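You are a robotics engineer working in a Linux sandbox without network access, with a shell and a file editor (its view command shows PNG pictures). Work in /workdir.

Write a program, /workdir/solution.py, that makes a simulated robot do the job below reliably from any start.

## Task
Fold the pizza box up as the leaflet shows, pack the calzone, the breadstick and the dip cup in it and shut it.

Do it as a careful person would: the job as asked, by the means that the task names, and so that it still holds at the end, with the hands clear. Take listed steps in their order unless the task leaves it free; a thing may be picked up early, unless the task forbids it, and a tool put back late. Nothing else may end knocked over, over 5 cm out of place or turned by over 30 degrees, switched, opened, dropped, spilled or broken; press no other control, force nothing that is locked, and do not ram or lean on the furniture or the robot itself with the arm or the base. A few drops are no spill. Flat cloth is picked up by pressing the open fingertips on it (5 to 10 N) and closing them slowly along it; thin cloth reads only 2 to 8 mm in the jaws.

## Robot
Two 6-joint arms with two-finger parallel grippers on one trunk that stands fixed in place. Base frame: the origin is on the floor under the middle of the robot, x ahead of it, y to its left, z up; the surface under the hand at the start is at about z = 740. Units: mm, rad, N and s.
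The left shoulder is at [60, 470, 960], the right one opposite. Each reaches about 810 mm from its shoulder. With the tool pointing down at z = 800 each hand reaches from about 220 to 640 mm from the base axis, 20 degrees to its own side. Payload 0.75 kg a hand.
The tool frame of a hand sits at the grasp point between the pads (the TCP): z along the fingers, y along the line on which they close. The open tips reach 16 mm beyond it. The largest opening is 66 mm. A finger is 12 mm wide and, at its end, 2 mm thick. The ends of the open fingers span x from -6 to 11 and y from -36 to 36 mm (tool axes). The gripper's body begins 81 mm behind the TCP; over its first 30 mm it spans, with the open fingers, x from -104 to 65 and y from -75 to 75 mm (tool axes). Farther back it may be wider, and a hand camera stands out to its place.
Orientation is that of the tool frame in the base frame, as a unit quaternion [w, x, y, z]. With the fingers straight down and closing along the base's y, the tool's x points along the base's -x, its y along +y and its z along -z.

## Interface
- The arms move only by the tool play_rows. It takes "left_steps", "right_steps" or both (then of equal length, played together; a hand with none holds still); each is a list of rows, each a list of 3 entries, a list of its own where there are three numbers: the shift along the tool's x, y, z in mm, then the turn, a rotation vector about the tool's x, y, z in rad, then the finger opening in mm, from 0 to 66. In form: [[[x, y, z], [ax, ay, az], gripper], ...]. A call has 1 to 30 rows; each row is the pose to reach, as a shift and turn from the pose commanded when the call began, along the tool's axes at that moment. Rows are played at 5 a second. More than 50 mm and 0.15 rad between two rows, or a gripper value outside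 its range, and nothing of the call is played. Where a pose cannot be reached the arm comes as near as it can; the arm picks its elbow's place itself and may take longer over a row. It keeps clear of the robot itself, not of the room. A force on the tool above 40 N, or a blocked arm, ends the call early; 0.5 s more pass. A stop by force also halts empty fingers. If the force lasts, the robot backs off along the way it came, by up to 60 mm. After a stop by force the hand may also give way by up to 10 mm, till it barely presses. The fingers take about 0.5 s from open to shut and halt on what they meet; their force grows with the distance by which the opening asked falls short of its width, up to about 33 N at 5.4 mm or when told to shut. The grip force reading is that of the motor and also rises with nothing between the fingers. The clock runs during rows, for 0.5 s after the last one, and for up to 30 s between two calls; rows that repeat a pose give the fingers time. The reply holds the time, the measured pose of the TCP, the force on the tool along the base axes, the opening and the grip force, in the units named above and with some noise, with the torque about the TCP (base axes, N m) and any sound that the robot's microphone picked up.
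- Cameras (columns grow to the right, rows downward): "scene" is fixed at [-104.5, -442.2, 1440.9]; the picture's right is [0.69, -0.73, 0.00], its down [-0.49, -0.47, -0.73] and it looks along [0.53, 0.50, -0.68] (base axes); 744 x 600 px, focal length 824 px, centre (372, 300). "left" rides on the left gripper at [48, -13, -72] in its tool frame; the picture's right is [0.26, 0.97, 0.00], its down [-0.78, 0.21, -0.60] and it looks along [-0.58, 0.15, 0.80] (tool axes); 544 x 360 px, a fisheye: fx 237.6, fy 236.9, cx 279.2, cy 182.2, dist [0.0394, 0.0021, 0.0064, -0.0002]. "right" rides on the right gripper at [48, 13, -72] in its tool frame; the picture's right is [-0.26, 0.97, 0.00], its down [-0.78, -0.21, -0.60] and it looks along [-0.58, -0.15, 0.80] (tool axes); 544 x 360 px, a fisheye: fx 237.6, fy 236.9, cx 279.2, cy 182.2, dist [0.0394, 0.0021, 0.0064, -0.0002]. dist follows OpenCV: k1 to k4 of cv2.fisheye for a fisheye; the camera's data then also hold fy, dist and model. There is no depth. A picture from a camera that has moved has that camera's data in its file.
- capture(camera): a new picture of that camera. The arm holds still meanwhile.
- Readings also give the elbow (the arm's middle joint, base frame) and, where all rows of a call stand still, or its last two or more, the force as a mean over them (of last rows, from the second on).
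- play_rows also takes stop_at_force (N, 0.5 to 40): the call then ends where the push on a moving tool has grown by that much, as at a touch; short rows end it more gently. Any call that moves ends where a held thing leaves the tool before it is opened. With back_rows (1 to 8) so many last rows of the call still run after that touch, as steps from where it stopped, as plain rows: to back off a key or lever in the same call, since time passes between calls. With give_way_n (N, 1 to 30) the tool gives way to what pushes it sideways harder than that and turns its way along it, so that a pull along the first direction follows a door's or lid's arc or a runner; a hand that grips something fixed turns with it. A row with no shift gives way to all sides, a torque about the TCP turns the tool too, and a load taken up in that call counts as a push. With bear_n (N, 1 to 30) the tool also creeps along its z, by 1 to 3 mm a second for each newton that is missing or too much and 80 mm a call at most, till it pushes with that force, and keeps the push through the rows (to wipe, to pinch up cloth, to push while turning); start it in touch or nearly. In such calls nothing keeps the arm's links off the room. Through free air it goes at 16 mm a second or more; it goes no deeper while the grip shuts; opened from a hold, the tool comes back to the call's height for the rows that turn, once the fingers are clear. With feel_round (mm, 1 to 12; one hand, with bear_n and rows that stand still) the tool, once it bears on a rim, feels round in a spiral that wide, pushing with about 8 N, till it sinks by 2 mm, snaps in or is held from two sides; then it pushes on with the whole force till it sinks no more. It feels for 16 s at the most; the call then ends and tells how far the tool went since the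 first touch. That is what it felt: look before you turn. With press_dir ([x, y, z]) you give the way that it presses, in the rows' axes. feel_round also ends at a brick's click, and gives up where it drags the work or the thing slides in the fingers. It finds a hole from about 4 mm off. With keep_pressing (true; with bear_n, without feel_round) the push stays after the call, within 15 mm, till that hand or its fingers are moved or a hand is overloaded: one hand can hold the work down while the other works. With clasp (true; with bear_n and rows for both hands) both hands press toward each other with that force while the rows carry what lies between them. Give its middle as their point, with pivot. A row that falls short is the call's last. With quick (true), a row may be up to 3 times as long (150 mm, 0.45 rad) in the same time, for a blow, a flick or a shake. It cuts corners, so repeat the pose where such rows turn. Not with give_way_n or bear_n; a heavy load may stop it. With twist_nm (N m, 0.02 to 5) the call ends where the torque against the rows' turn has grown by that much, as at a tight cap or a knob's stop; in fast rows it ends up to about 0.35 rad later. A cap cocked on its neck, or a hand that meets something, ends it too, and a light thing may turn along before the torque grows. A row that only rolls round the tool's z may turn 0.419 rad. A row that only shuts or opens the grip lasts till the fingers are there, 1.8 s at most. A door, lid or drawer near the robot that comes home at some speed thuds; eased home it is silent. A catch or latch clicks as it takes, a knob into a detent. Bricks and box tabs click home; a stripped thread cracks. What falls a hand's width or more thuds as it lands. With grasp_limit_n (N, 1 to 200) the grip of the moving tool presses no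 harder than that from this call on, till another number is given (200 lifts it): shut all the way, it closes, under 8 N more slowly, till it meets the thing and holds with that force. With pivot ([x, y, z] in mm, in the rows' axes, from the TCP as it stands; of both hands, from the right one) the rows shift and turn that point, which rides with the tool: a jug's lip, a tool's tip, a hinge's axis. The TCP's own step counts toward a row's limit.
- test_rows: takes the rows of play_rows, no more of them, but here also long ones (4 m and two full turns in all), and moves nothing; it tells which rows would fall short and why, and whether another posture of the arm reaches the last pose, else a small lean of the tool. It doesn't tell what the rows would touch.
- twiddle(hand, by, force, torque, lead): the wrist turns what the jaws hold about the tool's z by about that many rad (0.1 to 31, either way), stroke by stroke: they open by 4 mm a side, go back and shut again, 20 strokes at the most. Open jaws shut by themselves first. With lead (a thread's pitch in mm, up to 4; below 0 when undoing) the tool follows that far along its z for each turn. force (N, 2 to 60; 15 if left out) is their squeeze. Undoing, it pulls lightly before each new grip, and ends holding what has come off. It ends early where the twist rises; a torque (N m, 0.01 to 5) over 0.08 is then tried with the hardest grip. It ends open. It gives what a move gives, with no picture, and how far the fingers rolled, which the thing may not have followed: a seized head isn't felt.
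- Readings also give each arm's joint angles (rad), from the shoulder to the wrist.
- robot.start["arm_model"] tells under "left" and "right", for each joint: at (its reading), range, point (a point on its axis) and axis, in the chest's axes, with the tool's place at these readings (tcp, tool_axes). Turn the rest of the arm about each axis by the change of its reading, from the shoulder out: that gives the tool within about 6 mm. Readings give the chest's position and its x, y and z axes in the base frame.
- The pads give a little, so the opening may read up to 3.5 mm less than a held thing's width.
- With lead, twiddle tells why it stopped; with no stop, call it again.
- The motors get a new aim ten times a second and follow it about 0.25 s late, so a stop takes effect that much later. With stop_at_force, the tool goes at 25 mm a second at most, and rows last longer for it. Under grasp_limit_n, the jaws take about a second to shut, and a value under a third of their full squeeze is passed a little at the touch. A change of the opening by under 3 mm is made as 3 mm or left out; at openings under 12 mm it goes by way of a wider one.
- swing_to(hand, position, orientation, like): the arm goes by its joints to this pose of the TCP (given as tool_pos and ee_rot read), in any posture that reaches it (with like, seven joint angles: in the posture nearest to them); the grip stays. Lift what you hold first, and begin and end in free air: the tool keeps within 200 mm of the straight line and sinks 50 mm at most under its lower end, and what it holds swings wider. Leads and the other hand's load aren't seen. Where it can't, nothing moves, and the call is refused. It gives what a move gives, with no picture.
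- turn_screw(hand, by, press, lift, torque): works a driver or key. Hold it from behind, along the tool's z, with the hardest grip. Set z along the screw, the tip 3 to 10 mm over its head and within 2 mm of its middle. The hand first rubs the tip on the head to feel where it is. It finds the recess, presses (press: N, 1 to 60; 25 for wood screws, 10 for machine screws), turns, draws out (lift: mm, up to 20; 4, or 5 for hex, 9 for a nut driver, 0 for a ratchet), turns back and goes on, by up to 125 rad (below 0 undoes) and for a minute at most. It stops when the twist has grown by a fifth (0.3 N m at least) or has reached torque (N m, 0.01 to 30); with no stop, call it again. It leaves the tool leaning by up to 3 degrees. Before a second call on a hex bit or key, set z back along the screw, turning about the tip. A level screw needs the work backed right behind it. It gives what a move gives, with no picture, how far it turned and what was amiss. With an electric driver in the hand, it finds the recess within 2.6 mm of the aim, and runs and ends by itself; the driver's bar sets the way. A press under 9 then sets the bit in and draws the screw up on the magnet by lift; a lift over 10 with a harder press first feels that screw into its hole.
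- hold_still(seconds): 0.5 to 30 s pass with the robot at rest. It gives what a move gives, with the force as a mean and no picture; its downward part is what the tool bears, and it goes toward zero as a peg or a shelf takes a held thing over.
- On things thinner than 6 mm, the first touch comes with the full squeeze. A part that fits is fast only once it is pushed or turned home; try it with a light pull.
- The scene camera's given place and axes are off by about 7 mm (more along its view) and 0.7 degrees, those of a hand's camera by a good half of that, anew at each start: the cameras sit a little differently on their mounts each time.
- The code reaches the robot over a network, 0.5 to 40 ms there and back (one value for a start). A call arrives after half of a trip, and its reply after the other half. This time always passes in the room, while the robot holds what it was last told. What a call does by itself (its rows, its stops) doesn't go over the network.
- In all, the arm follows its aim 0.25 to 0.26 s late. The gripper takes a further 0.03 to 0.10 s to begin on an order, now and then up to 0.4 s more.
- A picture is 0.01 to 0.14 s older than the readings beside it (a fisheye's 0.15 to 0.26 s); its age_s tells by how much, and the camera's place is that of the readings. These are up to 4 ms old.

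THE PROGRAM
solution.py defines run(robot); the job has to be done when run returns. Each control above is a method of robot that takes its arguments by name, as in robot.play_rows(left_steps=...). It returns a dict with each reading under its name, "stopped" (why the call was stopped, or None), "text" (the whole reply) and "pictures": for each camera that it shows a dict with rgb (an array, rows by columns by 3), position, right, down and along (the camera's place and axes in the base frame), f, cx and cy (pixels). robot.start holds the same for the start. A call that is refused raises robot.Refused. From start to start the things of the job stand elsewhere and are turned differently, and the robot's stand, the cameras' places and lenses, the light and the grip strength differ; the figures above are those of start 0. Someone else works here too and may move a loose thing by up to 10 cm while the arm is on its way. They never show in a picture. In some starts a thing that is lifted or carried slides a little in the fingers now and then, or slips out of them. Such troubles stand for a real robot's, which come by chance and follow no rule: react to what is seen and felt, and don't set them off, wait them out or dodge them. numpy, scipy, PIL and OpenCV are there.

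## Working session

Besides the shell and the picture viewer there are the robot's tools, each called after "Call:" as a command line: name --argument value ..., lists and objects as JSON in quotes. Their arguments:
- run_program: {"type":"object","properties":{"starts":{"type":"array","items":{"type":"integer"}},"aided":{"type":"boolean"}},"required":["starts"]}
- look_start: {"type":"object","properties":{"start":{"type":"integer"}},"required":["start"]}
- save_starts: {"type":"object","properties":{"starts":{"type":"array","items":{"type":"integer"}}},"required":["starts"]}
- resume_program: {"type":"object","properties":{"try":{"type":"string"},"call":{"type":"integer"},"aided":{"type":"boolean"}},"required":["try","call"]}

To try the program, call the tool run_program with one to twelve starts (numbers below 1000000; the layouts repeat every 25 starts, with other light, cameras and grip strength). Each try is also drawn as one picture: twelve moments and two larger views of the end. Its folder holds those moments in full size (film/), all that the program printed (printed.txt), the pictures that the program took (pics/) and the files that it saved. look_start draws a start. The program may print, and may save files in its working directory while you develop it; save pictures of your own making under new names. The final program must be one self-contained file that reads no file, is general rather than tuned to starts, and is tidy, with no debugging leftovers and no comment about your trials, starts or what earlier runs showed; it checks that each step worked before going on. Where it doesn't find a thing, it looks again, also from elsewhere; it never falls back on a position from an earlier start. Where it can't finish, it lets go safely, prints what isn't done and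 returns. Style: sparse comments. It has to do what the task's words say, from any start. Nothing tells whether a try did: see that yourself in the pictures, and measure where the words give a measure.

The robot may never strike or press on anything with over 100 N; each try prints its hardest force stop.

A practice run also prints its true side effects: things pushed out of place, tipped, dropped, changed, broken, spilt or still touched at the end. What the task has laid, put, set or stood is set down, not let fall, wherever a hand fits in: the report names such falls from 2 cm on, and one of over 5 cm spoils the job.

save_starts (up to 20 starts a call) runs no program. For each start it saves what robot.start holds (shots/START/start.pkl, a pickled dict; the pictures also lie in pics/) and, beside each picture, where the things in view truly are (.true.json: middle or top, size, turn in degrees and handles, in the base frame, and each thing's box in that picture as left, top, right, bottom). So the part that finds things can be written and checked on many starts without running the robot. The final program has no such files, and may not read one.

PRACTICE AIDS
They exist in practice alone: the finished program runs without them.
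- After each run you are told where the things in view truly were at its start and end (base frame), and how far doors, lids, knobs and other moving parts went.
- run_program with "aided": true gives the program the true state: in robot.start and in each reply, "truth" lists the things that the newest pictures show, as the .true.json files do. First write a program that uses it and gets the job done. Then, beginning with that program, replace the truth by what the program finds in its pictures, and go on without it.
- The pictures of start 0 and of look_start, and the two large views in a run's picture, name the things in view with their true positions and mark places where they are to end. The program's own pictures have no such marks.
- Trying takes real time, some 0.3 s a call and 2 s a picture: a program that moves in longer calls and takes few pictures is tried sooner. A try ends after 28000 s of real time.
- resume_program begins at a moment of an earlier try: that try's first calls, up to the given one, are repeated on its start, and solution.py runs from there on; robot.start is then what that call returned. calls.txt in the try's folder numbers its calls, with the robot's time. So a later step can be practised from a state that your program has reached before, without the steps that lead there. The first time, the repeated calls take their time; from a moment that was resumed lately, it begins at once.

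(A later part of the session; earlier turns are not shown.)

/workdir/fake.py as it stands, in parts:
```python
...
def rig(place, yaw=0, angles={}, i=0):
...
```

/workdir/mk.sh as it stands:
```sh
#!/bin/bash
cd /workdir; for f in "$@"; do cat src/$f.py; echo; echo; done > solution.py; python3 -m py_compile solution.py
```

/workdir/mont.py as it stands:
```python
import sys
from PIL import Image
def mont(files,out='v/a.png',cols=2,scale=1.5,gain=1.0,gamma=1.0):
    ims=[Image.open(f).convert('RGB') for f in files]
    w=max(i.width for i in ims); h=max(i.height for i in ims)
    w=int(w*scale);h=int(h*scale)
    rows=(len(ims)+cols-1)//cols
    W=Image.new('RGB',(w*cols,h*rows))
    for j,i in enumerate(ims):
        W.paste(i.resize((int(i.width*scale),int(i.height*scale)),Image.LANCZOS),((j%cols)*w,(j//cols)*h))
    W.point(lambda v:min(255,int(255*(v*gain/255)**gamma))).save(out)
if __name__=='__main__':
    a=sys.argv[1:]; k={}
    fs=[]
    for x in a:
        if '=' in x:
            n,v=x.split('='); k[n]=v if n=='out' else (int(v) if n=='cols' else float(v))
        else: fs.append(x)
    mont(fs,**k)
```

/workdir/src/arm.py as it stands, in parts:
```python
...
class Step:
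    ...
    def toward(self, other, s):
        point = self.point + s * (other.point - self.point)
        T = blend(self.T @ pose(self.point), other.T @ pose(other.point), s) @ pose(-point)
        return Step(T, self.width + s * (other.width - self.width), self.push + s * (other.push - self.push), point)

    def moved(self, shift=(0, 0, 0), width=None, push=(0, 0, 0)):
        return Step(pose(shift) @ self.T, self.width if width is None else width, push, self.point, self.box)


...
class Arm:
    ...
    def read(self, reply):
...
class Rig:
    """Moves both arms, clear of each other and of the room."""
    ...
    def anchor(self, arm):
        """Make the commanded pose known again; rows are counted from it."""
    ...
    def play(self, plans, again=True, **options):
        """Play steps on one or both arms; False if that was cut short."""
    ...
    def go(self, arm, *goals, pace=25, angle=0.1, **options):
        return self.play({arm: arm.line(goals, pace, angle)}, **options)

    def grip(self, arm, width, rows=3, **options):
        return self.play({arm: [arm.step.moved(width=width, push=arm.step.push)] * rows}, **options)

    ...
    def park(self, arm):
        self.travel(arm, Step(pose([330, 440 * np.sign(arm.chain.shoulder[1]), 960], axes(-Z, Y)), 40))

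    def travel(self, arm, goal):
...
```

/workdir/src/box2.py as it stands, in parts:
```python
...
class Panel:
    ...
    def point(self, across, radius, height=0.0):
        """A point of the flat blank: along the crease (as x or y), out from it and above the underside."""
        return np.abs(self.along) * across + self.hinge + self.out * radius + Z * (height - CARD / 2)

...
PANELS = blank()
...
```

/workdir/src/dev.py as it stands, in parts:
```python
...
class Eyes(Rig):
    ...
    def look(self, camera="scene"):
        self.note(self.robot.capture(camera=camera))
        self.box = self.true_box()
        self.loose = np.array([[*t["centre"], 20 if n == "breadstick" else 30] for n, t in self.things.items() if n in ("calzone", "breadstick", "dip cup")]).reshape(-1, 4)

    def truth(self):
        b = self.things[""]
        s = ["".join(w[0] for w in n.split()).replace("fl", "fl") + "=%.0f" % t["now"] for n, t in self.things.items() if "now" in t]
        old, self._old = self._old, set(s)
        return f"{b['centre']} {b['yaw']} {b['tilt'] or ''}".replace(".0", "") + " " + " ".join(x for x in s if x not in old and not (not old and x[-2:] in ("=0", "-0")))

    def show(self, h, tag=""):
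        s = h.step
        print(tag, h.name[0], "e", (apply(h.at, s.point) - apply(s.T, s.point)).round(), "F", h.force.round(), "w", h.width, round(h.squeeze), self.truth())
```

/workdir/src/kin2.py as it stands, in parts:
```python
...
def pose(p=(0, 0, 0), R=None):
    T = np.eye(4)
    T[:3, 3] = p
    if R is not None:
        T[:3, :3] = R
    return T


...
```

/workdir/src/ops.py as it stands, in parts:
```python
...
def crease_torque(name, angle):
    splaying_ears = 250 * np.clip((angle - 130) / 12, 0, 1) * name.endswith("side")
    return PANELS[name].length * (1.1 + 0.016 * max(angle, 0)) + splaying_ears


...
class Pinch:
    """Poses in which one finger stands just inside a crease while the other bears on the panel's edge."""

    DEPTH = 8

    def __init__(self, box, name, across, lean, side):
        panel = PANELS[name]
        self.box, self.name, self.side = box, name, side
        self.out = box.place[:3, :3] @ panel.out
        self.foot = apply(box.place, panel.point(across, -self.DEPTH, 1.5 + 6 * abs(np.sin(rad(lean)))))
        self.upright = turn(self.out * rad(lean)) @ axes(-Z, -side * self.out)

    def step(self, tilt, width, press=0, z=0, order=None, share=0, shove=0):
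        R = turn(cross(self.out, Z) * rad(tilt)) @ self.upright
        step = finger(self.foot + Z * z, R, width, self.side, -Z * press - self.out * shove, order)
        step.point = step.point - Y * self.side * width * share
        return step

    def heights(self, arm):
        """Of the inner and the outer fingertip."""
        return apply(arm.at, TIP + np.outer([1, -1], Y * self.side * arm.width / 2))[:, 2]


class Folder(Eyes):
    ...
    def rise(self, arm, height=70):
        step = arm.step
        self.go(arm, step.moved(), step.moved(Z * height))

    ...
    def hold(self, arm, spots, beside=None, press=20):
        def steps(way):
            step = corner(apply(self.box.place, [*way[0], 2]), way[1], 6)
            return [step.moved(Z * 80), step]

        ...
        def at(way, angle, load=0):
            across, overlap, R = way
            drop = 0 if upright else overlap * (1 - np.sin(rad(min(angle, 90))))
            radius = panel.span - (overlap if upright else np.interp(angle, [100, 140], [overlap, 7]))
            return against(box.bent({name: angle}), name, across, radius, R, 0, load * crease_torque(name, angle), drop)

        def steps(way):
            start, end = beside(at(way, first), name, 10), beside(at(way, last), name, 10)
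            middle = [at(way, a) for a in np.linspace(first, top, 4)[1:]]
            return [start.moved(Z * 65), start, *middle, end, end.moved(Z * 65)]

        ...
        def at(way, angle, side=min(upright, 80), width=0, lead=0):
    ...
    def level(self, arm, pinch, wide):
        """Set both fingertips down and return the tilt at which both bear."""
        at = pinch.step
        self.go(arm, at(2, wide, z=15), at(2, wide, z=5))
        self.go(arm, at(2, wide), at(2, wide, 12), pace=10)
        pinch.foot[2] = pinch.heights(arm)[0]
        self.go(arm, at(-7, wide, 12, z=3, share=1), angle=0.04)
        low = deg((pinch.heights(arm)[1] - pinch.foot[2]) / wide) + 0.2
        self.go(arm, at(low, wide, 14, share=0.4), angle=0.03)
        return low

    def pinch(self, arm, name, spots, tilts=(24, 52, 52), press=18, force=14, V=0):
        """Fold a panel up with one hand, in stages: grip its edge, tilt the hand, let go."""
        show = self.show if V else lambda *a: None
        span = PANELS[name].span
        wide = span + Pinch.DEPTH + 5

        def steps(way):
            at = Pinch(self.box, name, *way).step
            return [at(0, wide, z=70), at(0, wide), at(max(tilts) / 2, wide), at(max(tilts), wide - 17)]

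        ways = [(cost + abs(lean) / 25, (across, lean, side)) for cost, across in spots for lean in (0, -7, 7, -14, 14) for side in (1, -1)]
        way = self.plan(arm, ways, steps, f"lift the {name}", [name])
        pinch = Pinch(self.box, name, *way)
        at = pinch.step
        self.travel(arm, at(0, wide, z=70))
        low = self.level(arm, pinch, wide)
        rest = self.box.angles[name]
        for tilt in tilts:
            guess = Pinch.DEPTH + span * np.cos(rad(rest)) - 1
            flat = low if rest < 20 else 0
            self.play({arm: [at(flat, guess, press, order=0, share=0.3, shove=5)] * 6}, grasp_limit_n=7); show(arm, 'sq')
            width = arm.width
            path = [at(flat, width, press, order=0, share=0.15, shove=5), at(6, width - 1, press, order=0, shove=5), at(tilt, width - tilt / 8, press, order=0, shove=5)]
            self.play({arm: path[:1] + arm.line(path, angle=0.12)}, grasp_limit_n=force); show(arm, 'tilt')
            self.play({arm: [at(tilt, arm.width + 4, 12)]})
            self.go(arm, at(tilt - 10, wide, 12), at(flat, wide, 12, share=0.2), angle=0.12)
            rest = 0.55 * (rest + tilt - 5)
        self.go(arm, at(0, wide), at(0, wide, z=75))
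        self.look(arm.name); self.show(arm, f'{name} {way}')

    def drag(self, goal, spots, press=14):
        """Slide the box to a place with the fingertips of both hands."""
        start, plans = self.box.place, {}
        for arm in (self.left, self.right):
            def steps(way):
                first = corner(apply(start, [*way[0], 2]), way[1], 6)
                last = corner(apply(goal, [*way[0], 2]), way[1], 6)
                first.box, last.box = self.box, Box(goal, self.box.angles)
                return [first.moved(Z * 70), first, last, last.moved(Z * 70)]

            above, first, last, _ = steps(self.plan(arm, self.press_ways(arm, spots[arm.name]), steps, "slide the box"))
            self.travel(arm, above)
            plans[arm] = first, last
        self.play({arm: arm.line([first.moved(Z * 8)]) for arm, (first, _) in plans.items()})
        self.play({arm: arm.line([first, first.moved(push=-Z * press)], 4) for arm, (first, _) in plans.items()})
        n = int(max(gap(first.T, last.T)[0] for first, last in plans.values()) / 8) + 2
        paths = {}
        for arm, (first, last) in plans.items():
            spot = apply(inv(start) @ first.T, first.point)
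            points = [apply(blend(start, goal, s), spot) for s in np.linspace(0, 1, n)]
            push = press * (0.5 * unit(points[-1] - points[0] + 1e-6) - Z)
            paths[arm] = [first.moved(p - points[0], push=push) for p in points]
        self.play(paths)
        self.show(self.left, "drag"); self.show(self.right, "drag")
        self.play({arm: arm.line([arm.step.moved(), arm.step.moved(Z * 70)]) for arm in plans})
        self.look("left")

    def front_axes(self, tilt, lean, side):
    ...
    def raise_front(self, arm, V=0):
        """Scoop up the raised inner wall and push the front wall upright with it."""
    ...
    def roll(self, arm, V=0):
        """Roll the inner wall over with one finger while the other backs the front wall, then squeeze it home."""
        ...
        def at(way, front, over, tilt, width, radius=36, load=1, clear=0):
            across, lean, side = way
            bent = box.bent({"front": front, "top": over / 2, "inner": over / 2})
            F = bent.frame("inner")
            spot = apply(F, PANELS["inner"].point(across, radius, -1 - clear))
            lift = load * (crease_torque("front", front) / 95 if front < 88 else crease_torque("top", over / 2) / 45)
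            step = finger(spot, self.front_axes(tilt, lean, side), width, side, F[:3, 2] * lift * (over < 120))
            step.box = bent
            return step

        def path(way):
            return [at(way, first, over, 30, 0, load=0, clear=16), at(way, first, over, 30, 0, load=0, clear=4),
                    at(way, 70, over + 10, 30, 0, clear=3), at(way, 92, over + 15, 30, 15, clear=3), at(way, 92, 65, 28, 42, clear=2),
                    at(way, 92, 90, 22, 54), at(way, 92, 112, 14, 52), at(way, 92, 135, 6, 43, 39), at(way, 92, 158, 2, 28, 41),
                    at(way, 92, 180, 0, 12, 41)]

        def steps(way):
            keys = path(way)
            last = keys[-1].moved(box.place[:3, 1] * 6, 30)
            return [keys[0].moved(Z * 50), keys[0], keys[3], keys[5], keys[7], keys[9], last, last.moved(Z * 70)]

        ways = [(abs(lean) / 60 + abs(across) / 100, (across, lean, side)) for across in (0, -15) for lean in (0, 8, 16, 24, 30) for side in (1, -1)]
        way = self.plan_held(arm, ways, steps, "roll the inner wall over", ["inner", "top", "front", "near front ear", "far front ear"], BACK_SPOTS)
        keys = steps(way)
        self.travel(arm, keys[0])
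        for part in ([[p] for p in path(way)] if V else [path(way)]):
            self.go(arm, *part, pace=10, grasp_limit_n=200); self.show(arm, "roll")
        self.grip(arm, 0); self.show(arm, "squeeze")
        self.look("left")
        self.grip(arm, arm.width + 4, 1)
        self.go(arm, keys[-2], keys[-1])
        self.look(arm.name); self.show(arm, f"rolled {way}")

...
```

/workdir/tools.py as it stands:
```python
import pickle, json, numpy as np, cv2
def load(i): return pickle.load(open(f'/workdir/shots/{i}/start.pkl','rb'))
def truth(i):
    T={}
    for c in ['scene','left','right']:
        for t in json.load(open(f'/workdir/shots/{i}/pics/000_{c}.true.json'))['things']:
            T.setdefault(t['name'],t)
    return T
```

```bash
cd /workdir; tail -12 runs/053_start0/replies.txt | sed 's/left_[a-z_ ]*: \[[^]]*\] | //g; s/left_[a-z_]*: [0-9.]* | //g' | cut -c1-520 | head -8; ls runs/053_start0/film runs/053_start0/pics
```

```text
t: 369.4 | right_tool_pos: [386.3, -61.9, 827.7] | right_ee_rot: [-0.263, 0.962, -0.036, 0.064] | right_wrist_force: [-4.9, -6.3, 3.3] | right_torque: [0.02, -0.19, -0.08] | right_width: 0.0 | right_gripper_force: 24.5 | right_joint angles: [0.801, 0.515, 0.0, 1.759, 0.607, 0.445, -2.763] | right joints allow a turn about the tool's z of: [5.76, -0.175]
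t: 371.2 | right_tool_pos: [381.5, -9.5, 848.5] | right_ee_rot: [-0.266, 0.962, -0.032, 0.059] | right_wrist_force: [-6.0, -9.3, 0.9] | right_torque: [0.18, -0.16, -0.09] | right_width: 0.0 | right_gripper_force: 24.8 | right_joint angles: [0.883, 0.571, 0.0, 1.567, 0.449, 0.538, -2.525] | right joints allow a turn about the tool's z of: [5.585, -0.524]
t: 372.6 | right_tool_pos: [381.3, 19.5, 838.7] | right_ee_rot: [-0.264, 0.962, -0.032, 0.058] | right_wrist_force: [-6.1, -11.2, 2.0] | right_torque: [0.17, -0.13, -0.11] | right_width: 14.6 | right_gripper_force: 0.0 | right_joint angles: [0.922, 0.654, 0.0, 1.449, 0.389, 0.56, -2.436] | right joints allow a turn about the tool's z of: [5.411, -0.524]
t: 373.8 | right_tool_pos: [380.7, 23.8, 825.3] | right_ee_rot: [-0.249, 0.966, -0.032, 0.059] | right_wrist_force: [-6.9, -9.7, 12.2] | right_torque: [-0.06, 0.09, -0.12] | right_width: 42.4 | right_gripper_force: 0.1 | right_joint angles: [0.934, 0.695, 0.0, 1.412, 0.335, 0.572, -2.381] | right joints allow a turn about the tool's z of: [5.411, -0.698]
t: 374.7 | right_tool_pos: [381.7, 13.0, 789.5] | right_ee_rot: [-0.179, 0.982, -0.028, 0.052] | right_wrist_force: [-7.4, -9.7, 1.8] | right_torque: [0.16, -0.14, -0.06] | right_width: 54.3 | right_gripper_force: 0.5 | right_joint angles: [0.944, 0.78, 0.0, 1.337, 0.183, 0.674, -2.262] | right joints allow a turn about the tool's z of: [5.236, -0.698]
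t: 376.2 | right_tool_pos: [387.7, 7.3, 778.3] | right_ee_rot: [-0.104, 0.993, -0.031, 0.052] | right_wrist_force: [-8.7, -12.0, 2.7] | right_torque: [0.25, -0.08, -0.01] | right_width: 51.6 | right_gripper_force: 0.1 | right_joint angles: [0.96, 0.86, 0.0, 1.187, 0.035, 0.862, -2.14] | right joints allow a turn about the tool's z of: [5.061, -0.873]
t: 377.1 | right_tool_pos: [388.6, 19.4, 780.6] | right_ee_rot: [-0.057, 0.997, -0.022, 0.057] | right_wrist_force: [-6.7, -13.3, 0.9] | right_torque: [0.26, -0.04, 0.01] | right_width: 43.7 | right_gripper_force: 0.2 | right_joint angles: [0.991, 0.948, 0.0, 0.993, -0.044, 1.044, -2.087] | right joints allow a turn about the tool's z of: [5.061, -0.873]
t: 378.1 | right_tool_pos: [389.4, 16.9, 776.1] | right_ee_rot: [-0.024, 0.998, -0.021, 0.061] | right_wrist_force: [-9.0, -14.7, 7.0] | right_torque: [0.16, -0.02, 0.0] | right_width: 28.9 | right_gripper_force: 1.5 | right_joint angles: [1.004, 0.993, 0.0, 0.916, -0.087, 1.127, -2.063] | right joints allow a turn about the tool's z of: [5.061, -0.873]
runs/053_start0/film:
00_228s.png
01_243s.png
02_257s.png
03_273s.png
04_289s.png
05_306s.png
06_306s.png
07_311s.png
08_329s.png
09_347s.png
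10_367s.png
11_384s.png

runs/053_start0/pics:
198_left.json
198_left.png
199_scene.json
199_scene.png
210_left.json
210_left.png
217_left.json
217_left.png
225_right.json
225_right.png
239_left.json
239_left.png
242_right.json
242_right.png
```

```bash
cd /workdir; python3 mont.py runs/053_start0/pics/239_left.png runs/053_start0/film/10_367s.png cols=2 scale=1; grep -n "" runs/053_start0/calls.txt | tail -22 | cut -c1-60 | tr '\n' ';'
```

```text
177:177 347.7 s play_rows;178:178 349.6 s play_rows;179:179 352.6 s play_rows;180:180 358.1 s play_rows;181:181 360.7 s play_rows;182:182 360.7 s capture;183:183 366.5 s play_rows;184:184 368.3 s play_rows;185:185 369.4 s play_rows;186:186 371.2 s play_rows;187:187 372.6 s play_rows;188:188 373.8 s play_rows;189:189 374.7 s play_rows;190:190 376.2 s play_rows;191:191 377.1 s play_rows;192:192 378.1 s play_rows;193:193 378.8 s play_rows;194:194 380.1 s play_rows;195:195 380.2 s capture;196:196 382.3 s play_rows;197:197 383.6 s play_rows;198:198 383.7 s capture;
```

View /workdir/v/a.png

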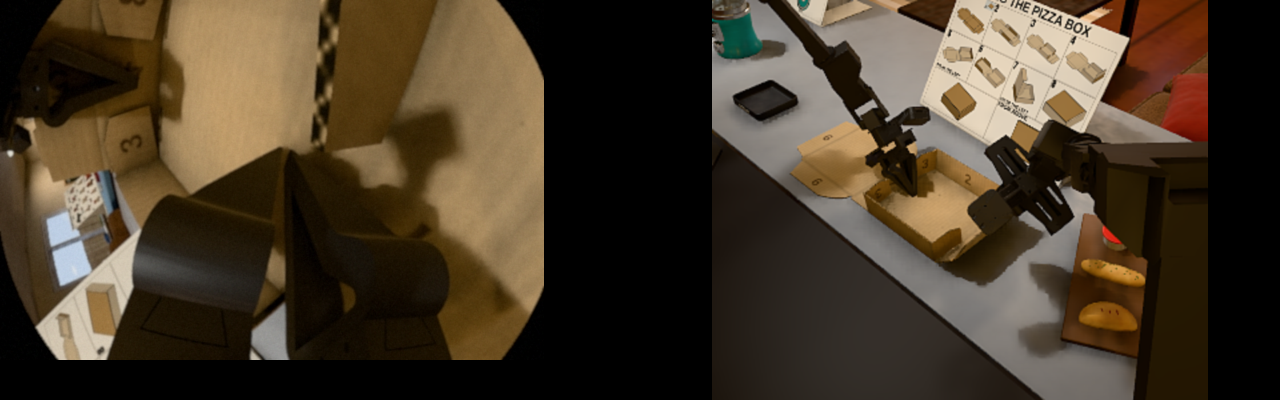

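```bash
cd /workdir; cat > src/e25.py <<'E'
def run(robot):
    g = Folder(robot); L, R = g.left, g.right
    for c in ("left", "right", "scene"): g.look(c)
    for n, t in g.things.items():
        if "front" in n or "wall" in n: print(n, t["centre"], t.get("size"), t.get("now"))
E
./mk.sh kin2 arm box2 dev ops e25
```

```text
(no output)
```

Call:
resume_program --try "runs/053_start0" --call 188 --aided true

```text
start 0: the program ran to its end; ended at 374 s after 3 calls; force stops 0; side effects: wp box is still touched; wp box inner is still touched; picture: runs/054_start0/film.png
truly, at the start (base frame, mm): pizza box middle [416.0, 110.0, 741.0], turned 11.0 degrees; calzone middle [398.0, -261.0, 761.0], turned -55.0 degrees; pizza box inside top [416.0, 111.0, 743.0], turned 11.0 degrees; breadstick middle [474.0, -222.0, 760.0], turned -68.0 degrees; dip cup middle [545.0, -185.0, 762.0], turned -52.0 degrees; pizza box left side middle [306.0, 88.0, 741.0], turned to 0.0 degrees (shut 90.0, open 0.0); pizza box left front ear middle [329.0, -27.0, 741.0], turned to -0.0 degrees (shut 90.0, open 0.0); pizza box front wall middle [439.0, -5.0, 741.0], turned to -0.0 degrees (shut 90.0, open 0.0); pizza box wall top middle [445.0, -34.0, 741.0], turned to -0.0 degrees (shut 90.0, open 0.0); serving board middle [474.0, -222.0, 745.0], turned -62.0 degrees; pizza box left back ear middle [284.0, 202.0, 741.0], turned to 0.0 degrees (shut 90.0, open 0.0); pizza box inner wall middle [450.0, -62.0, 741.0], turned to 0.0 degrees (shut 90.0, open 0.0); pizza box back wall middle [394.0, 225.0, 741.0], turned to -0.0 degrees (shut 90.0, open 0.0); pizza box right side middle [526.0, 132.0, 741.0], turned to 0.0 degrees (shut 90.0, open 0.0);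 pizza box right front ear middle [549.0, 16.0, 741.0], turned to -0.0 degrees (shut 90.0, open 0.0); pizza box right back ear middle [503.0, 246.0, 741.0], turned to 0.0 degrees (shut 90.0, open 0.0)
truly, at the end (base frame, mm): pizza box middle [387.0, 103.0, 741.0], turned 0.0 degrees; calzone middle [398.0, -261.0, 761.0], turned -55.0 degrees; pizza box inside top [387.0, 105.0, 743.0], turned 0.0 degrees; pizza box inner wall middle [387.0, 38.0, 811.0], turned to 45.7 degrees (shut 90.0, open 0.0); pizza box wall top middle [387.0, 14.0, 796.0], turned to 14.2 degrees (shut 90.0, open 0.0); pizza box back wall middle [387.0, 220.0, 742.0], turned to 0.0 degrees (shut 90.0, open 0.0); pizza box front wall middle [387.0, 12.0, 767.0], turned to 92.2 degrees (shut 90.0, open 0.0); pizza box right back ear middle [449.0, 194.0, 771.0], turned to 83.7 degrees (shut 90.0, open 0.0); pizza box left back ear middle [326.0, 193.0, 770.0], turned to 86.8 degrees (shut 90.0, open 0.0); pizza box left front ear middle [325.0, 24.0, 770.0], turned to 108.0 degrees (shut 90.0, open 0.0); pizza box right front ear middle [449.0, 23.0, 771.0], turned to 105.7 degrees (shut 90.0, open 0.0); pizza box right side middle [477.0, 103.0, 767.0], turned to 82.0 degrees (shut 90.0, open 0.0); pizza box left side middle [298.0, 103.0, 767.0], turned to 83.0 degrees (shut 90.0, open 0.0); pizza box lid middle [387.0, 332.0, 742.0], turned to -0.0 degrees (shut 90.0, open 0.0); pizza box right lid wing middle [489.0, 336.0, 742.0], turned to 0.2 degrees (shut 90.0, open 0.0); pizza box left lid wing middle [285.0, 336.0, 742.0], turned to 0.1 degrees (shut 90.0, open 0.0)
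truly, parts that move: pizza box left side turns from 90 (shut) to 0 (open) degrees: 0 at the start, 0 to 85.9 on the way, 83 at the end; pizza box left front ear turns from 90 (shut) to 0 (open) degrees: -0 at the start, -0 to 108 on the way, 108 at the end; pizza box front wall turns from 90 (shut) to 0 (open) degrees: -0 at the start, -0 to 92.2 on the way, 92.2 at the end; pizza box wall top turns from 90 (shut) to 0 (open) degrees: -0 at the start, -0.5 to 14.2 on the way, 14.2 at the end; pizza box left back ear turns from 90 (shut) to 0 (open) degrees: 0 at the start, 0 to 86.8 on the way, 86.8 at the end; pizza box inner wall turns from 90 (shut) to 0 (open) degrees: 0 at the start, 0 to 45.8 on the way, 45.7 at the end; pizza box back wall turns from 90 (shut) to 0 (open) degrees: -0 at the start, -0 to -0 on the way, 0 at the end; pizza box right side turns from 90 (shut) to 0 (open) degrees: 0 at the start, 0 to 84.5 on the way, 82 at the end
inner wall [387.0, 38.0, 811.0] None 45.8
wall top [387.0, 14.0, 796.0] None 14.2
back wall [387.0, 220.0, 742.0] None 0.0
front wall [387.0, 12.0, 767.0] None 92.2
left front ear [325.0, 24.0, 770.0] None 108.0
right front ear [449.0, 23.0, 771.0] None 105.7
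```

```bash
cd /workdir; python3 - <<'E'
from PIL import Image
import glob
f=sorted(glob.glob('runs/054_start0/pics/*.png')); print(f)
g=lambda k:[x for x in f if k in x][-1]
a=Image.open(g('left')).crop((0,0,240,200)).resize((600,500),Image.BICUBIC)
b=Image.open(g('scene')).crop((280,230,520,430)).resize((600,500),Image.BICUBIC)
c=Image.open(g('right'))
o=Image.new('RGB',(1200,860)); o.paste(a,(0,0)); o.paste(b,(600,0)); o.paste(c,(0,500))
o.point(lambda v:255*(v/255)**0.7).save('v/a.png')
E
```

```text
['runs/054_start0/pics/235_left.png', 'runs/054_start0/pics/236_right.png', 'runs/054_start0/pics/237_scene.png']
```

View /workdir/v/a.png

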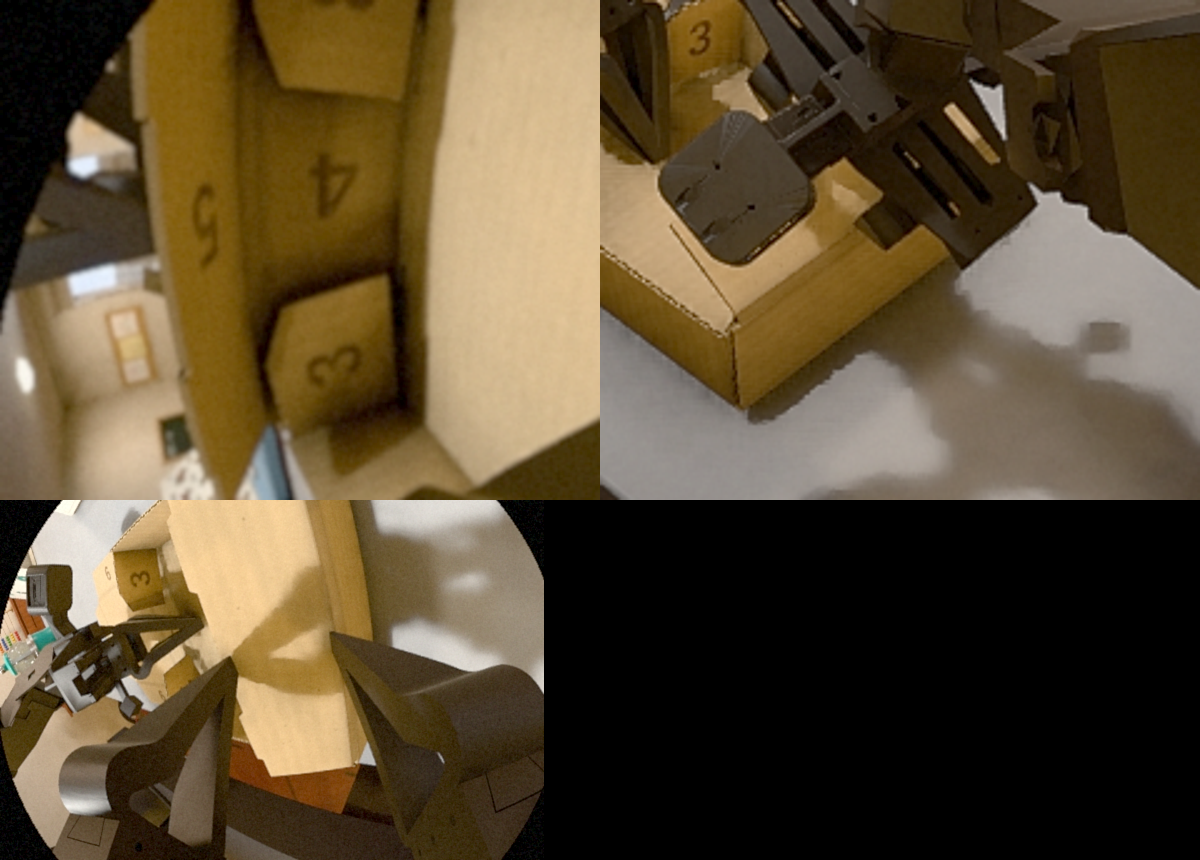

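```bash
cd /workdir; python3 - <<'E'
s=open('src/ops.py').read()
a=s.index("        def path(way):\n            return [at(way, first, over, 30"); b=s.index("        def steps(way):\n            keys = path(way)")
s=s[:a]+'''        def path(way):
            return [at(way, first, over, 25, 62, load=0, clear=16), at(way, first, over, 25, 62, load=0, clear=4),
                    at(way, 70, over + 10, 25, 62, clear=3), at(way, 84, over + 20, 22, 62, clear=3), at(way, 85, 65, 18, 62, clear=2),
                    at(way, 85, 90, 14, 62), at(way, 85, 112, 10, 58), at(way, 86, 135, 6, 45, 39), at(way, 88, 158, 2, 29, 41),
                    at(way, 89, 180, 0, 12, 41)]

'''+s[b:]
s=s.replace('''lift = load * (crease_torque("front", front) / 95 if front < 88 else crease_torque("top", over / 2) / 45)''','''lift = load * (crease_torque("front", front) / 95 if over < 60 else crease_torque("top", over / 2) / 45)''')
open('src/ops.py','w').write(s)
E
cat > src/e24.py <<'E'
def run(robot):
    g = Folder(robot); L, R = g.left, g.right
    g.known = {"near side":85,"far side":84,"near back ear":87,"far back ear":84,"near front ear":84,"far front ear":84, "inner": 21, "front": 43}
    g.look(); g.truth()
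    g.anchor(R); g.anchor(L); g.rise(L, 30)
    g.roll(R, V=1)
E
./mk.sh kin2 arm box2 dev ops e24
```

```text
(no output)
```

Call:
resume_program --try "runs/053_start0" --call 182 --aided true

```text
start 0: the program ran to its end; ended at 390 s after 23 calls; force stops 0; side effects: wp box is still touched; wp box inner is still touched; picture: runs/055_start0/film.png
truly, at the start (base frame, mm): pizza box middle [416.0, 110.0, 741.0], turned 11.0 degrees; calzone middle [398.0, -261.0, 761.0], turned -55.0 degrees; pizza box inside top [416.0, 111.0, 743.0], turned 11.0 degrees; breadstick middle [474.0, -222.0, 760.0], turned -68.0 degrees; dip cup middle [545.0, -185.0, 762.0], turned -52.0 degrees; pizza box left side middle [306.0, 88.0, 741.0], turned to 0.0 degrees (shut 90.0, open 0.0); pizza box left front ear middle [329.0, -27.0, 741.0], turned to -0.0 degrees (shut 90.0, open 0.0); pizza box front wall middle [439.0, -5.0, 741.0], turned to -0.0 degrees (shut 90.0, open 0.0); pizza box wall top middle [445.0, -34.0, 741.0], turned to -0.0 degrees (shut 90.0, open 0.0); serving board middle [474.0, -222.0, 745.0], turned -62.0 degrees; pizza box left back ear middle [284.0, 202.0, 741.0], turned to 0.0 degrees (shut 90.0, open 0.0); pizza box inner wall middle [450.0, -62.0, 741.0], turned to 0.0 degrees (shut 90.0, open 0.0); pizza box back wall middle [394.0, 225.0, 741.0], turned to -0.0 degrees (shut 90.0, open 0.0); pizza box right side middle [526.0, 132.0, 741.0], turned to 0.0 degrees (shut 90.0, open 0.0); pizza box right front ear middle [549.0, 16.0, 741.0], turned to -0.0 degrees (shut 90.0, open 0.0); pizza box right back ear middle [503.0, 246.0, 741.0], turned to 0.0 degrees (shut 90.0, open 0.0)
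truly, at the end (base frame, mm): pizza box middle [388.0, 104.0, 741.0], turned 0.0 degrees; calzone middle [398.0, -261.0, 761.0], turned -55.0 degrees; pizza box inside top [388.0, 105.0, 743.0], turned 0.0 degrees; breadstick middle [474.0, -222.0, 760.0], turned -68.0 degrees; dip cup middle [545.0, -185.0, 762.0], turned -52.0 degrees; pizza box inner wall middle [388.0, -6.0, 806.0], turned to 69.5 degrees (shut 90.0, open 0.0); pizza box back wall middle [388.0, 221.0, 742.0], turned to 0.0 degrees (shut 90.0, open 0.0); pizza box right back ear middle [448.0, 195.0, 770.0], turned to 83.7 degrees (shut 90.0, open 0.0); pizza box left back ear middle [328.0, 193.0, 769.0], turned to 86.8 degrees (shut 90.0, open 0.0); pizza box wall top middle [388.0, -21.0, 785.0], turned to 12.2 degrees (shut 90.0, open 0.0); pizza box front wall middle [388.0, -4.0, 762.0], turned to 51.4 degrees (shut 90.0, open 0.0); pizza box left front ear middle [329.0, 12.0, 769.0], turned to 84.2 degrees (shut 90.0, open 0.0); pizza box right front ear middle [448.0, 12.0, 770.0], turned to 84.0 degrees (shut 90.0, open 0.0); pizza box right side middle [477.0, 104.0, 767.0], turned to 84.5 degrees (shut 90.0, open 0.0); pizza box left side middle [299.0, 104.0, 767.0], turned to 86.0 degrees (shut 90.0, open 0.0); pizza box lid middle [388.0, 333.0, 742.0], turned to -0.1 degrees (shut 90.0, open 0.0)
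truly, parts that move: pizza box left side turns from 90 (shut) to 0 (open) degrees: 0 at the start, 0 to 86.4 on the way, 86 at the end; pizza box left front ear turns from 90 (shut) to 0 (open) degrees: -0 at the start, -0 to 90.9 on the way, 84.2 at the end; pizza box front wall turns from 90 (shut) to 0 (open) degrees: -0 at the start, -0 to 90.6 on the way, 51.4 at the end; pizza box wall top turns from 90 (shut) to 0 (open) degrees: -0 at the start, -0.5 to 24.4 on the way, 12.2 at the end; pizza box left back ear turns from 90 (shut) to 0 (open) degrees: 0 at the start, 0 to 86.8 on the way, 86.8 at the end; pizza box inner wall turns from 90 (shut) to 0 (open) degrees: 0 at the start, 0 to 119.9 on the way, 69.5 at the end; pizza box back wall turns from 90 (shut) to 0 (open) degrees: -0 at the start, -0 to -0 on the way, 0 at the end; pizza box right side turns from 90 (shut) to 0 (open) degrees: 0 at the start, 0 to 86.4 on the way, 84.5 at the end
hold l e [ 0.  2. -2.] F [-2. -0. 20.] w 3.0 0 [388, 103, 741] 0  
roll r e [ 1. -0.  0.] F [1. 1. 3.] w 61.8 0 [388, 103, 741] 0  
roll r e [ 1. -1.  0.] F [-6. -6.  3.] w 61.8 0 [388, 103, 741] 0  fw=45
roll r e [-4.  4.  1.] F [-6. -8.  0.] w 61.8 0 [388, 103, 741] 0  iw=22 rs=82 wt=3 ls=83 fw=76 lfe=87 rfe=87
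roll r e [-4.  2. -1.] F [-5. -9.  2.] w 61.8 0 [388, 103, 741] 0  iw=27 wt=5 fw=90 lfe=90 rfe=90
roll r e [-4.  1. -2.] F [-5. -8.  5.] w 62.1 1 [388, 103, 741] 0  iw=44 wt=12 fw=91 lfe=91 rfe=91
roll r e [-4. -3. -7.] F [-6. -8.  5.] w 62.1 1 [388, 103, 741] 0  iw=83 wt=14 fw=88 lfe=89 rfe=89
roll r e [-4. -5. -8.] F [-7. -9.  6.] w 58.3 1 [388, 103, 741] 0  iw=109 wt=13 fw=90 lfe=90 rfe=90
roll r e [-1.  3.  5.] F [ -8. -10.   3.] w 44.8 0 [388, 103, 741] 0  iw=112 rs=83 wt=11
roll r e [-1.  5. 16.] F [-11. -16.  17.] w 32.1 19 [388, 103, 741] 0  iw=117 rs=84 wt=14 ls=84
roll r e [-0.  9. 21.] F [-12. -15.  19.] w 28.1 28 [388, 103, 741] 0  iw=118 wt=18
squeeze r e [-0.  7. 20.] F [-3. -3. 22.] w 23.5 27 [388, 103, 741] 0  iw=119 rs=85 wt=24 ls=85
rolled (0, 8, -1) r e [-1.  1.  0.] F [-0.  0. -6.] w 28.4 0 [388, 104, 741] 0  iw=70 rs=84 wt=12 ls=86 fw=51 lfe=84 rfe=84
```

```bash
cd /workdir; grep -h "roll\|squeeze" runs/038_start0/printed.txt | cut -c1-170; grep -h "wt=" runs/03[5-7]_start0/printed.txt | cut -c1-170 | tail -20; python3 - <<'E'
from tools import *
for t in truth(0) if not isinstance(truth(0),dict) else truth(0).values():
    print(t) if any(k in str(t.get("name")) for k in ("wall top","inner wall","left front ear")) else None
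E
```

```text
roll r e [-0.  0.  0.] F [1. 1. 3.] w 0.0 26 [386, 104, 741] 6  
roll r e [ 1. -1. -0.] F [-6. -6.  1.] w 0.0 25 [386, 104, 741] 6  fw=44
roll r e [-6.  5.  0.] F [-5. -8.  1.] w 0.0 25 [386, 104, 741] 6  iw=16 wt=4 rs=67 ls=67 fw=77 lfe=84 rfe=84
roll r e [-7.  3. -3.] F [ -5. -10.   1.] w 14.6 0 [386, 104, 741] 6  iw=23 wt=9 fw=95 lfe=103 rfe=103
roll r e [-7.  4.  0.] F [-4. -7.  6.] w 42.9 2 [386, 104, 741] 6  iw=40 wt=16 rs=68 ls=68 fw=98 lfe=114 rfe=114
roll r e [-7.  6. 10.] F [-10. -13.  18.] w 54.3 1 [386, 104, 741] 6  iw=48 wt=18 rs=70 ls=70 fw=100 lfe=124 rfe=124
roll r e [-7.  9. 22.] F [-16. -18.  27.] w 51.3 0 [387, 104, 741] 6  iw=50 wt=20 rs=71 ls=71 lfe=126 rfe=126
roll r e [0. 0. 0.] F [3. 6. 5.] w 43.5 1 [387, 105, 741] 6  wt=21 rs=70 lfe=128 rfe=130
roll r e [-4. 26. 47.] F [-11. -12.  24.] w 28.4 0 [387, 105, 741] 7  wt=20 rs=68 ls=70 fw=102 lfe=132 rfe=136
roll r e [-4. 35. 51.] F [-7. -5. 23.] w 13.8 5 [388, 101, 741] 7  iw=52 fw=101 lfe=133 rfe=135
squeeze r e [-4. 34. 50.] F [-5. -4. 21.] w 0.0 26 [389, 98, 741] 7  iw=54 rs=71 fw=102 lfe=139 rfe=139
rolled (-15, 16, -1) r e [ 2.  3. 11.] F [ 1.  1. -5.] w 30.2 1 [390, 86, 741] 8  iw=34 wt=10 rs=67 ls=67 fw=83 lfe=86 rfe=86
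tilt l e [-0.  0.  1.] F [ 2. -6. 15.] w 49.7 11 [387, 176, 741] 7  iw=38 wt=11
back l e [-1.  1. -1.] F [-5.  8. 15.] w 62.6 0 [386, 178, 742] 7  iw=13 wt=0 bw=0
raise r e [ 4. -9. -4.] F [-11. -15.   7.] w 0.0 26 [387, 178, 741] 7  iw=9 wt=-0
raise r e [ 5. -3.  2.] F [-1. -5. -5.] w 0.0 26 [387, 179, 741] 7  iw=31 wt=11 fw=2
raise r e [ 5. -2.  2.] F [ 2. -1. -7.] w 0.0 25 [387, 179, 741] 7  iw=32 wt=13 fw=17
raise r e [ 3. -0.  3.] F [ 2. -2. -6.] w 0.0 26 [387, 179, 741] 7  wt=14 fw=33
raise r e [-1.  3.  4.] F [-6. -9.  2.] w 0.0 26 [387, 179, 741] 7  iw=29 wt=12 fw=52
raise r e [-6.  6.  1.] F [ -8. -10.   1.] w 0.0 26 [387, 179, 741] 7  iw=27 wt=11 fw=69
raise r e [-4.  4.  0.] F [ -7. -12.   2.] w 0.0 26 [387, 179, 741] 7  iw=26 wt=10 fw=82 rfe=86 lfe=86 rs=68 ls=68
front (0, 10, 1) r e [ 1. -0. -1.] F [ 1.  1. -6.] w 0.0 26 [387, 179, 741] 7  iw=16 wt=3 fw=45 rfe=82 lfe=82
{'name': 'pizza box left front ear', 'centre': [329.0, -27.0, 741.0], 'handles': [[344.0, -48.0, 741.0]], 'moves': 'turns', 'axis': [-0.98, -0.2, 0.0], 'pivot': [323.0, 1.0, 741.0], 'now': -0.0, 'shut_open': [90.0, 0.0], 'box': [346, 375, 413, 418]}
{'name': 'pizza box wall top', 'centre': [445.0, -34.0, 741.0], 'moves': 'turns', 'axis': [-0.98, -0.2, 0.0], 'pivot': [444.0, -30.0, 741.0], 'now': -0.0, 'shut_open': [90.0, 0.0], 'box': [412, 306, 484, 394]}
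{'name': 'pizza box inner wall', 'centre': [450.0, -62.0, 741.0], 'handles': [[454.0, -78.0, 741.0]], 'moves': 'turns', 'axis': [-0.98, -0.2, 0.0], 'pivot': [446.0, -37.0, 741.0], 'now': 0.0, 'shut_open': [90.0, 0.0], 'box': [416, 308, 519, 411]}
```

```bash
cd /workdir
python3 - <<'E'
s=open('src/ops.py').read()
s=s.replace('''    DEPTH = 8

    def __init__(self, box, name, across, lean, side):
        panel = PANELS[name]
''','''    def __init__(self, box, name, across, lean, side):
        panel = PANELS[name]
        self.span = panel.span + PANELS["inner"].span * (name == "top")
        self.depth = min(8, 62 - self.span)
        self.wide = min(66, self.span + self.depth + 5)
''').replace("-self.DEPTH","-self.depth")
s=s.replace('''        span = PANELS[name].span
        wide = span + Pinch.DEPTH + 5

        def steps(way):
            at = Pinch(self.box, name, *way).step
''','''
        def steps(way):
            pinch = Pinch(self.box, name, *way)
            at, wide = pinch.step, pinch.wide
''')
s=s.replace('''        at = pinch.step
        self.travel(arm, at(0, wide, z=70))''','''        at, wide = pinch.step, pinch.wide
        self.travel(arm, at(0, wide, z=70))''')
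s=s.replace("guess = Pinch.DEPTH + span * np.cos","guess = pinch.depth + pinch.span * np.cos")
open('src/ops.py','w').write(s)
E
grep -n capture runs/052_start0/calls.txt | tail -5 | tr '\n' ';'; sed -n 137,143p runs/052_start0/calls.txt | tr '\n' ';'
cat > src/e24.py <<'E'
def run(robot):
    g = Folder(robot); L, R = g.left, g.right
    g.known = {"near side":85,"far side":84,"near back ear":87,"far back ear":84,"near front ear":84,"far front ear":84}
    g.look(); g.truth()
    g.anchor(R); g.anchor(L); g.rise(R, 50); g.park(R)
    for _ in range(3):
        if g.box.angles["top"] < 12:
            g.pinch(L, "top", [(0, 0), (0.1, -10)], (48,), V=1)
    for _ in range(2):
        g.drag(pose([385, 100, 740]), {"left": [(0, (0, 200)), (0.2, (0, 240))], "right": [(0, (0, -50)), (0.2, (0, -115))]})
    g.raise_front(R)
    g.roll(R, V=1)
E
./mk.sh kin2 arm box2 dev ops e24; cat > a_.py <<'E'
from fake import *
A={"near side":85,"far side":84,"near back ear":87,"far back ear":84,"near front ear":84,"far front ear":84}
S,g=rig((398,215),-2,A); L,R=g.left,g.right
g.park(R)
for t in (44,48,52,56,60):
  try: g.pinch(L, "top", [(0, 0), (0.1, -10)], (t,))
  except Exception as e: print(t,e)
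E
python3 a_.py
```

```text
115:115 223.4 s capture;120:120 230.2 s capture;133:133 259.1 s capture;140:140 279.3 s capture;157:157 311.0 s capture;137 273.3 s play_rows;138 277.5 s play_rows;139 279.2 s play_rows;140 279.3 s capture;141 281.4 s play_rows;142 287.0 s play_rows;143 289.1 s play_rows;top (0, 0, 1)
top (0, 0, 1)
top (0, 0, 1)
top (0, 0, 1)
60 the left arm finds no way to lift the top
```

Call:
resume_program --try "runs/052_start0" --call 140 --aided true

```text
start 0: the program ran to its end; ended at 409 s after 77 calls; force stops 0; side effects: wp box is still touched; picture: runs/056_start0/film.png
truly, at the start (base frame, mm): pizza box middle [416.0, 110.0, 741.0], turned 11.0 degrees; calzone middle [398.0, -261.0, 761.0], turned -55.0 degrees; pizza box inside top [416.0, 111.0, 743.0], turned 11.0 degrees; breadstick middle [474.0, -222.0, 760.0], turned -68.0 degrees; dip cup middle [545.0, -185.0, 762.0], turned -52.0 degrees; pizza box left side middle [306.0, 88.0, 741.0], turned to 0.0 degrees (shut 90.0, open 0.0); pizza box left front ear middle [329.0, -27.0, 741.0], turned to -0.0 degrees (shut 90.0, open 0.0); pizza box front wall middle [439.0, -5.0, 741.0], turned to -0.0 degrees (shut 90.0, open 0.0); pizza box wall top middle [445.0, -34.0, 741.0], turned to -0.0 degrees (shut 90.0, open 0.0); serving board middle [474.0, -222.0, 745.0], turned -62.0 degrees; pizza box left back ear middle [284.0, 202.0, 741.0], turned to 0.0 degrees (shut 90.0, open 0.0); pizza box inner wall middle [450.0, -62.0, 741.0], turned to 0.0 degrees (shut 90.0, open 0.0); pizza box back wall middle [394.0, 225.0, 741.0], turned to -0.0 degrees (shut 90.0, open 0.0); pizza box right side middle [526.0, 132.0, 741.0], turned to 0.0 degrees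 (shut 90.0, open 0.0); pizza box right front ear middle [549.0, 16.0, 741.0], turned to -0.0 degrees (shut 90.0, open 0.0); pizza box right back ear middle [503.0, 246.0, 741.0], turned to 0.0 degrees (shut 90.0, open 0.0)
truly, at the end (base frame, mm): pizza box middle [385.0, 101.0, 741.0], turned 0.0 degrees; calzone middle [398.0, -261.0, 761.0], turned -55.0 degrees; pizza box inside top [385.0, 102.0, 743.0], turned 0.0 degrees; breadstick middle [474.0, -222.0, 760.0], turned -68.0 degrees; dip cup middle [545.0, -185.0, 762.0], turned -52.0 degrees; pizza box back wall middle [385.0, 218.0, 741.0], turned to 0.0 degrees (shut 90.0, open 0.0); pizza box right back ear middle [447.0, 192.0, 770.0], turned to 83.2 degrees (shut 90.0, open 0.0); pizza box left back ear middle [325.0, 191.0, 769.0], turned to 86.5 degrees (shut 90.0, open 0.0); pizza box right front ear middle [446.0, 7.0, 770.0], turned to 79.2 degrees (shut 90.0, open 0.0); pizza box left front ear middle [325.0, 9.0, 769.0], turned to 82.4 degrees (shut 90.0, open 0.0); pizza box front wall middle [385.0, -17.0, 742.0], turned to 0.3 degrees (shut 90.0, open 0.0); pizza box inner wall middle [385.0, -57.0, 766.0], turned to 67.1 degrees (shut 90.0, open 0.0); pizza box right side middle [475.0, 101.0, 767.0], turned to 83.2 degrees (shut 90.0, open 0.0); pizza box left side middle [297.0, 101.0, 767.0], turned to 86.0 degrees (shut 90.0, open 0.0); pizza box wall top middle [385.0, -45.0, 742.0], turned to 3.8 degrees (shut 90.0, open 0.0); pizza box lid middle [385.0, 330.0, 741.0], turned to -0.0 degrees (shut 90.0, open 0.0)
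truly, parts that move: pizza box left side turns from 90 (shut) to 0 (open) degrees: 0 at the start, 0 to 89.5 on the way, 86 at the end; pizza box left front ear turns from 90 (shut) to 0 (open) degrees: -0 at the start, -33.4 to 150.1 on the way, 82.4 at the end; pizza box front wall turns from 90 (shut) to 0 (open) degrees: -0 at the start, -2.8 to 6.6 on the way, 0.3 at the end; pizza box wall top turns from 90 (shut) to 0 (open) degrees: -0 at the start, -0.1 to 10.7 on the way, 3.8 at the end; pizza box left back ear turns from 90 (shut) to 0 (open) degrees: 0 at the start, 0 to 86.9 on the way, 86.5 at the end; pizza box inner wall turns from 90 (shut) to 0 (open) degrees: 0 at the start, 0 to 127.9 on the way, 67.1 at the end; pizza box back wall turns from 90 (shut) to 0 (open) degrees: -0 at the start, -1.9 to 0.7 on the way, 0 at the end; pizza box right side turns from 90 (shut) to 0 (open) degrees: 0 at the start, 0 to 87.9 on the way, 83.2 at the end
sq l e [-1. -0. -0.] F [  5. -12.  16.] w 61.3 9 [398, 214, 742] -2  iw=0 fw=-0 bw=-0
tilt l e [-0. -1. -0.] F [ 2. -9. 19.] w 48.3 7 [399, 221, 742] -3  iw=42 wt=10 rfe=81 bw=0
top (0, 0, 1) l e [-1. -1.  0.] F [ 1. -0. -6.] w 65.9 0 [397, 226, 742] -2  iw=16 wt=1 rfe=79 fw=-1 rs=83
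sq l e [-1.  2. -0.] F [  5. -12.  16.] w 56.4 9 [397, 226, 742] -2  wt=2 fw=-0 bw=-0
tilt l e [-1. -1. -0.] F [ 2. -6. 20.] w 42.4 9 [398, 235, 742] -3  iw=63 wt=6 lfe=83 rbe=83 lbe=86 bw=0
top (0, 0, 1) l e [-1. -0. -0.] F [ 1. -1. -6.] w 65.9 0 [397, 236, 742] -3  iw=29 wt=1 fw=-1
sq l e [-1.  7. -0.] F [-0. -3. 19.] w 46.7 5 [397, 236, 742] -3  iw=34 wt=4 fw=-0 bw=-0
tilt l e [ -1.   9. -12.] F [ 3. -5. 11.] w 1.9 30 [397, 239, 742] -3  iw=128 wt=8
top (0, 0, 1) l e [-0. -0. -1.] F [ 0. -1. -6.] w 65.9 0 [396, 241, 742] -3  iw=66 wt=4 bw=0
drag l e [2. 5. 0.] F [ 5.  9. 13.] w 6.2 0 [390, 112, 742] -1  iw=55 wt=1 bw=-0 l=0 rlw=0 llw=0 lf=0
drag r e [ 1. -2. -1.] F [ 3.  8. 12.] w 6.2 0 [390, 112, 742] -1  
drag l e [0. 2. 0.] F [ 8.  6. 11.] w 6.2 0 [385, 101, 741] 0  wt=2 fw=0
drag r e [-3. -1. -1.] F [ 6. 12. 12.] w 5.9 0 [385, 101, 741] 0  
hold l e [-0.  1. -1.] F [-4.  0. 22.] w 3.8 0 [385, 101, 741] 0  lfe=82 bw=0 l=-0
raise r e [-5. -3. -8.] F [-7. -9.  2.] w 0.0 25 [385, 101, 741] 0  iw=66 wt=4
front (-25, 0, 1) r e [1. 0. 0.] F [ 0.  1. -5.] w 0.0 25 [385, 101, 741] 0  
roll r e [ 0. -0. -1.] F [0. 1. 4.] w 61.6 0 [385, 101, 741] 0  
roll r e [ 0. -1. -1.] F [-5. -6.  2.] w 61.6 0 [385, 101, 741] 0  iw=69
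roll r e [ -6.  -4. -11.] F [ -7. -10.   1.] w 61.8 1 [385, 101, 741] 0  iw=97 wt=8 fw=7
roll r e [ -5.  -8. -15.] F [ -7. -12.   4.] w 61.8 1 [385, 101, 741] 0  iw=125 wt=11 fw=3
roll r e [ -6.  -4. -15.] F [ 1.  0. -5.] w 61.8 1 [385, 101, 741] 0  iw=108 wt=9 fw=5
roll r e [ -6.  -7. -13.] F [-6. -9.  1.] w 61.6 0 [385, 101, 741] 0  iw=67 wt=4 fw=0
roll r e [  1. -12. -15.] F [ -7. -10.   2.] w 57.5 0 [385, 101, 741] 0  
roll r e [-1. -1.  0.] F [ -7. -11.   1.] w 44.6 0 [385, 101, 741] 0  
roll r e [-1. -1. -0.] F [ -8. -13.   2.] w 28.9 0 [385, 101, 741] 0  
roll r e [ 1. -1. -0.] F [ -6. -12.   1.] w 11.9 0 [385, 101, 741] 0  
squeeze r e [ 1. -2. -0.] F [ -7. -13.   2.] w 0.0 26 [385, 101, 741] 0  
rolled (0, 8, 1) r e [-1.  1. -1.] F [ 0.  0. -5.] w 30.0 0 [385, 101, 741] 0
```

```bash
cd /workdir; python3 - <<'E'
s=open('src/ops.py').read()
a=s.index("                    at(way, 85, 90, 14, 62)"); b=s.index("        def steps(way):\n            keys = path(way)")
s=s[:a]+'''                    at(way, 85, 90, 14, 62), at(way, 85, 115, 8, 58, 38), at(way, 87, 140, 4, 40, 40), at(way, 89, 180, 0, 12, 42)]

'''+s[b:]
s=s.replace("keys[5], keys[7], keys[9], last,","keys[5], keys[7], keys[8], last,")
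a=s.index("        for part in ([[p] for p in path(way)]"); b=s.index("        self.look(\"left\")\n        self.grip(arm, arm.width + 4, 1)")
s=s[:a]+'''        *over, middle, home = path(way)
        self.go(arm, *over, pace=10, grasp_limit_n=200); self.show(arm, "roll")
        self.play({arm: [middle.moved(width=0, push=-Z * 5)] * 4}, grasp_limit_n=9); self.show(arm, "meet")
        for k in (0.3, 0.6, 1):
            self.go(arm, middle.toward(home, k).moved(width=0, push=-Z * (5 + 10 * k)), pace=5); self.show(arm, "down")
        self.play({arm: [home.moved(width=0, push=-Z * 15)] * 4}, grasp_limit_n=20); self.show(arm, "squeeze")
        self.play({arm: [home.moved(width=0, push=-Z * 15)] * 4}, grasp_limit_n=200); self.show(arm, "squeeze")
'''+s[b:]
s=s.replace("        self.grip(arm, arm.width + 4, 1)\n        self.go(arm, keys[-2], keys[-1])","        self.play({arm: [home.moved(width=arm.width + 4)]})\n        self.go(arm, keys[-2], keys[-1])")
open('src/ops.py','w').write(s)
E
cat > src/e24.py <<'E'
def run(robot):
    g = Folder(robot); L, R = g.left, g.right
    g.known = {"near side":85,"far side":84,"near back ear":87,"far back ear":84,"near front ear":84,"far front ear":84, "inner": 21, "front": 43}
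    g.look(); g.truth()
    g.anchor(R); g.anchor(L); g.rise(L, 30)
    g.roll(R, V=1)
E
./mk.sh kin2 arm box2 dev ops e24;  cat > a_.py <<'E'
from fake import *
A={"near side":85,"far side":84,"near back ear":87,"far back ear":84,"near front ear":84,"far front ear":84, "inner": 21, "front": 43}
S,g=rig((387,103),0,A); L,R=g.left,g.right
g.roll(R)
E
python3 a_.py
```

```text
rolled (0, 8, -1)
```

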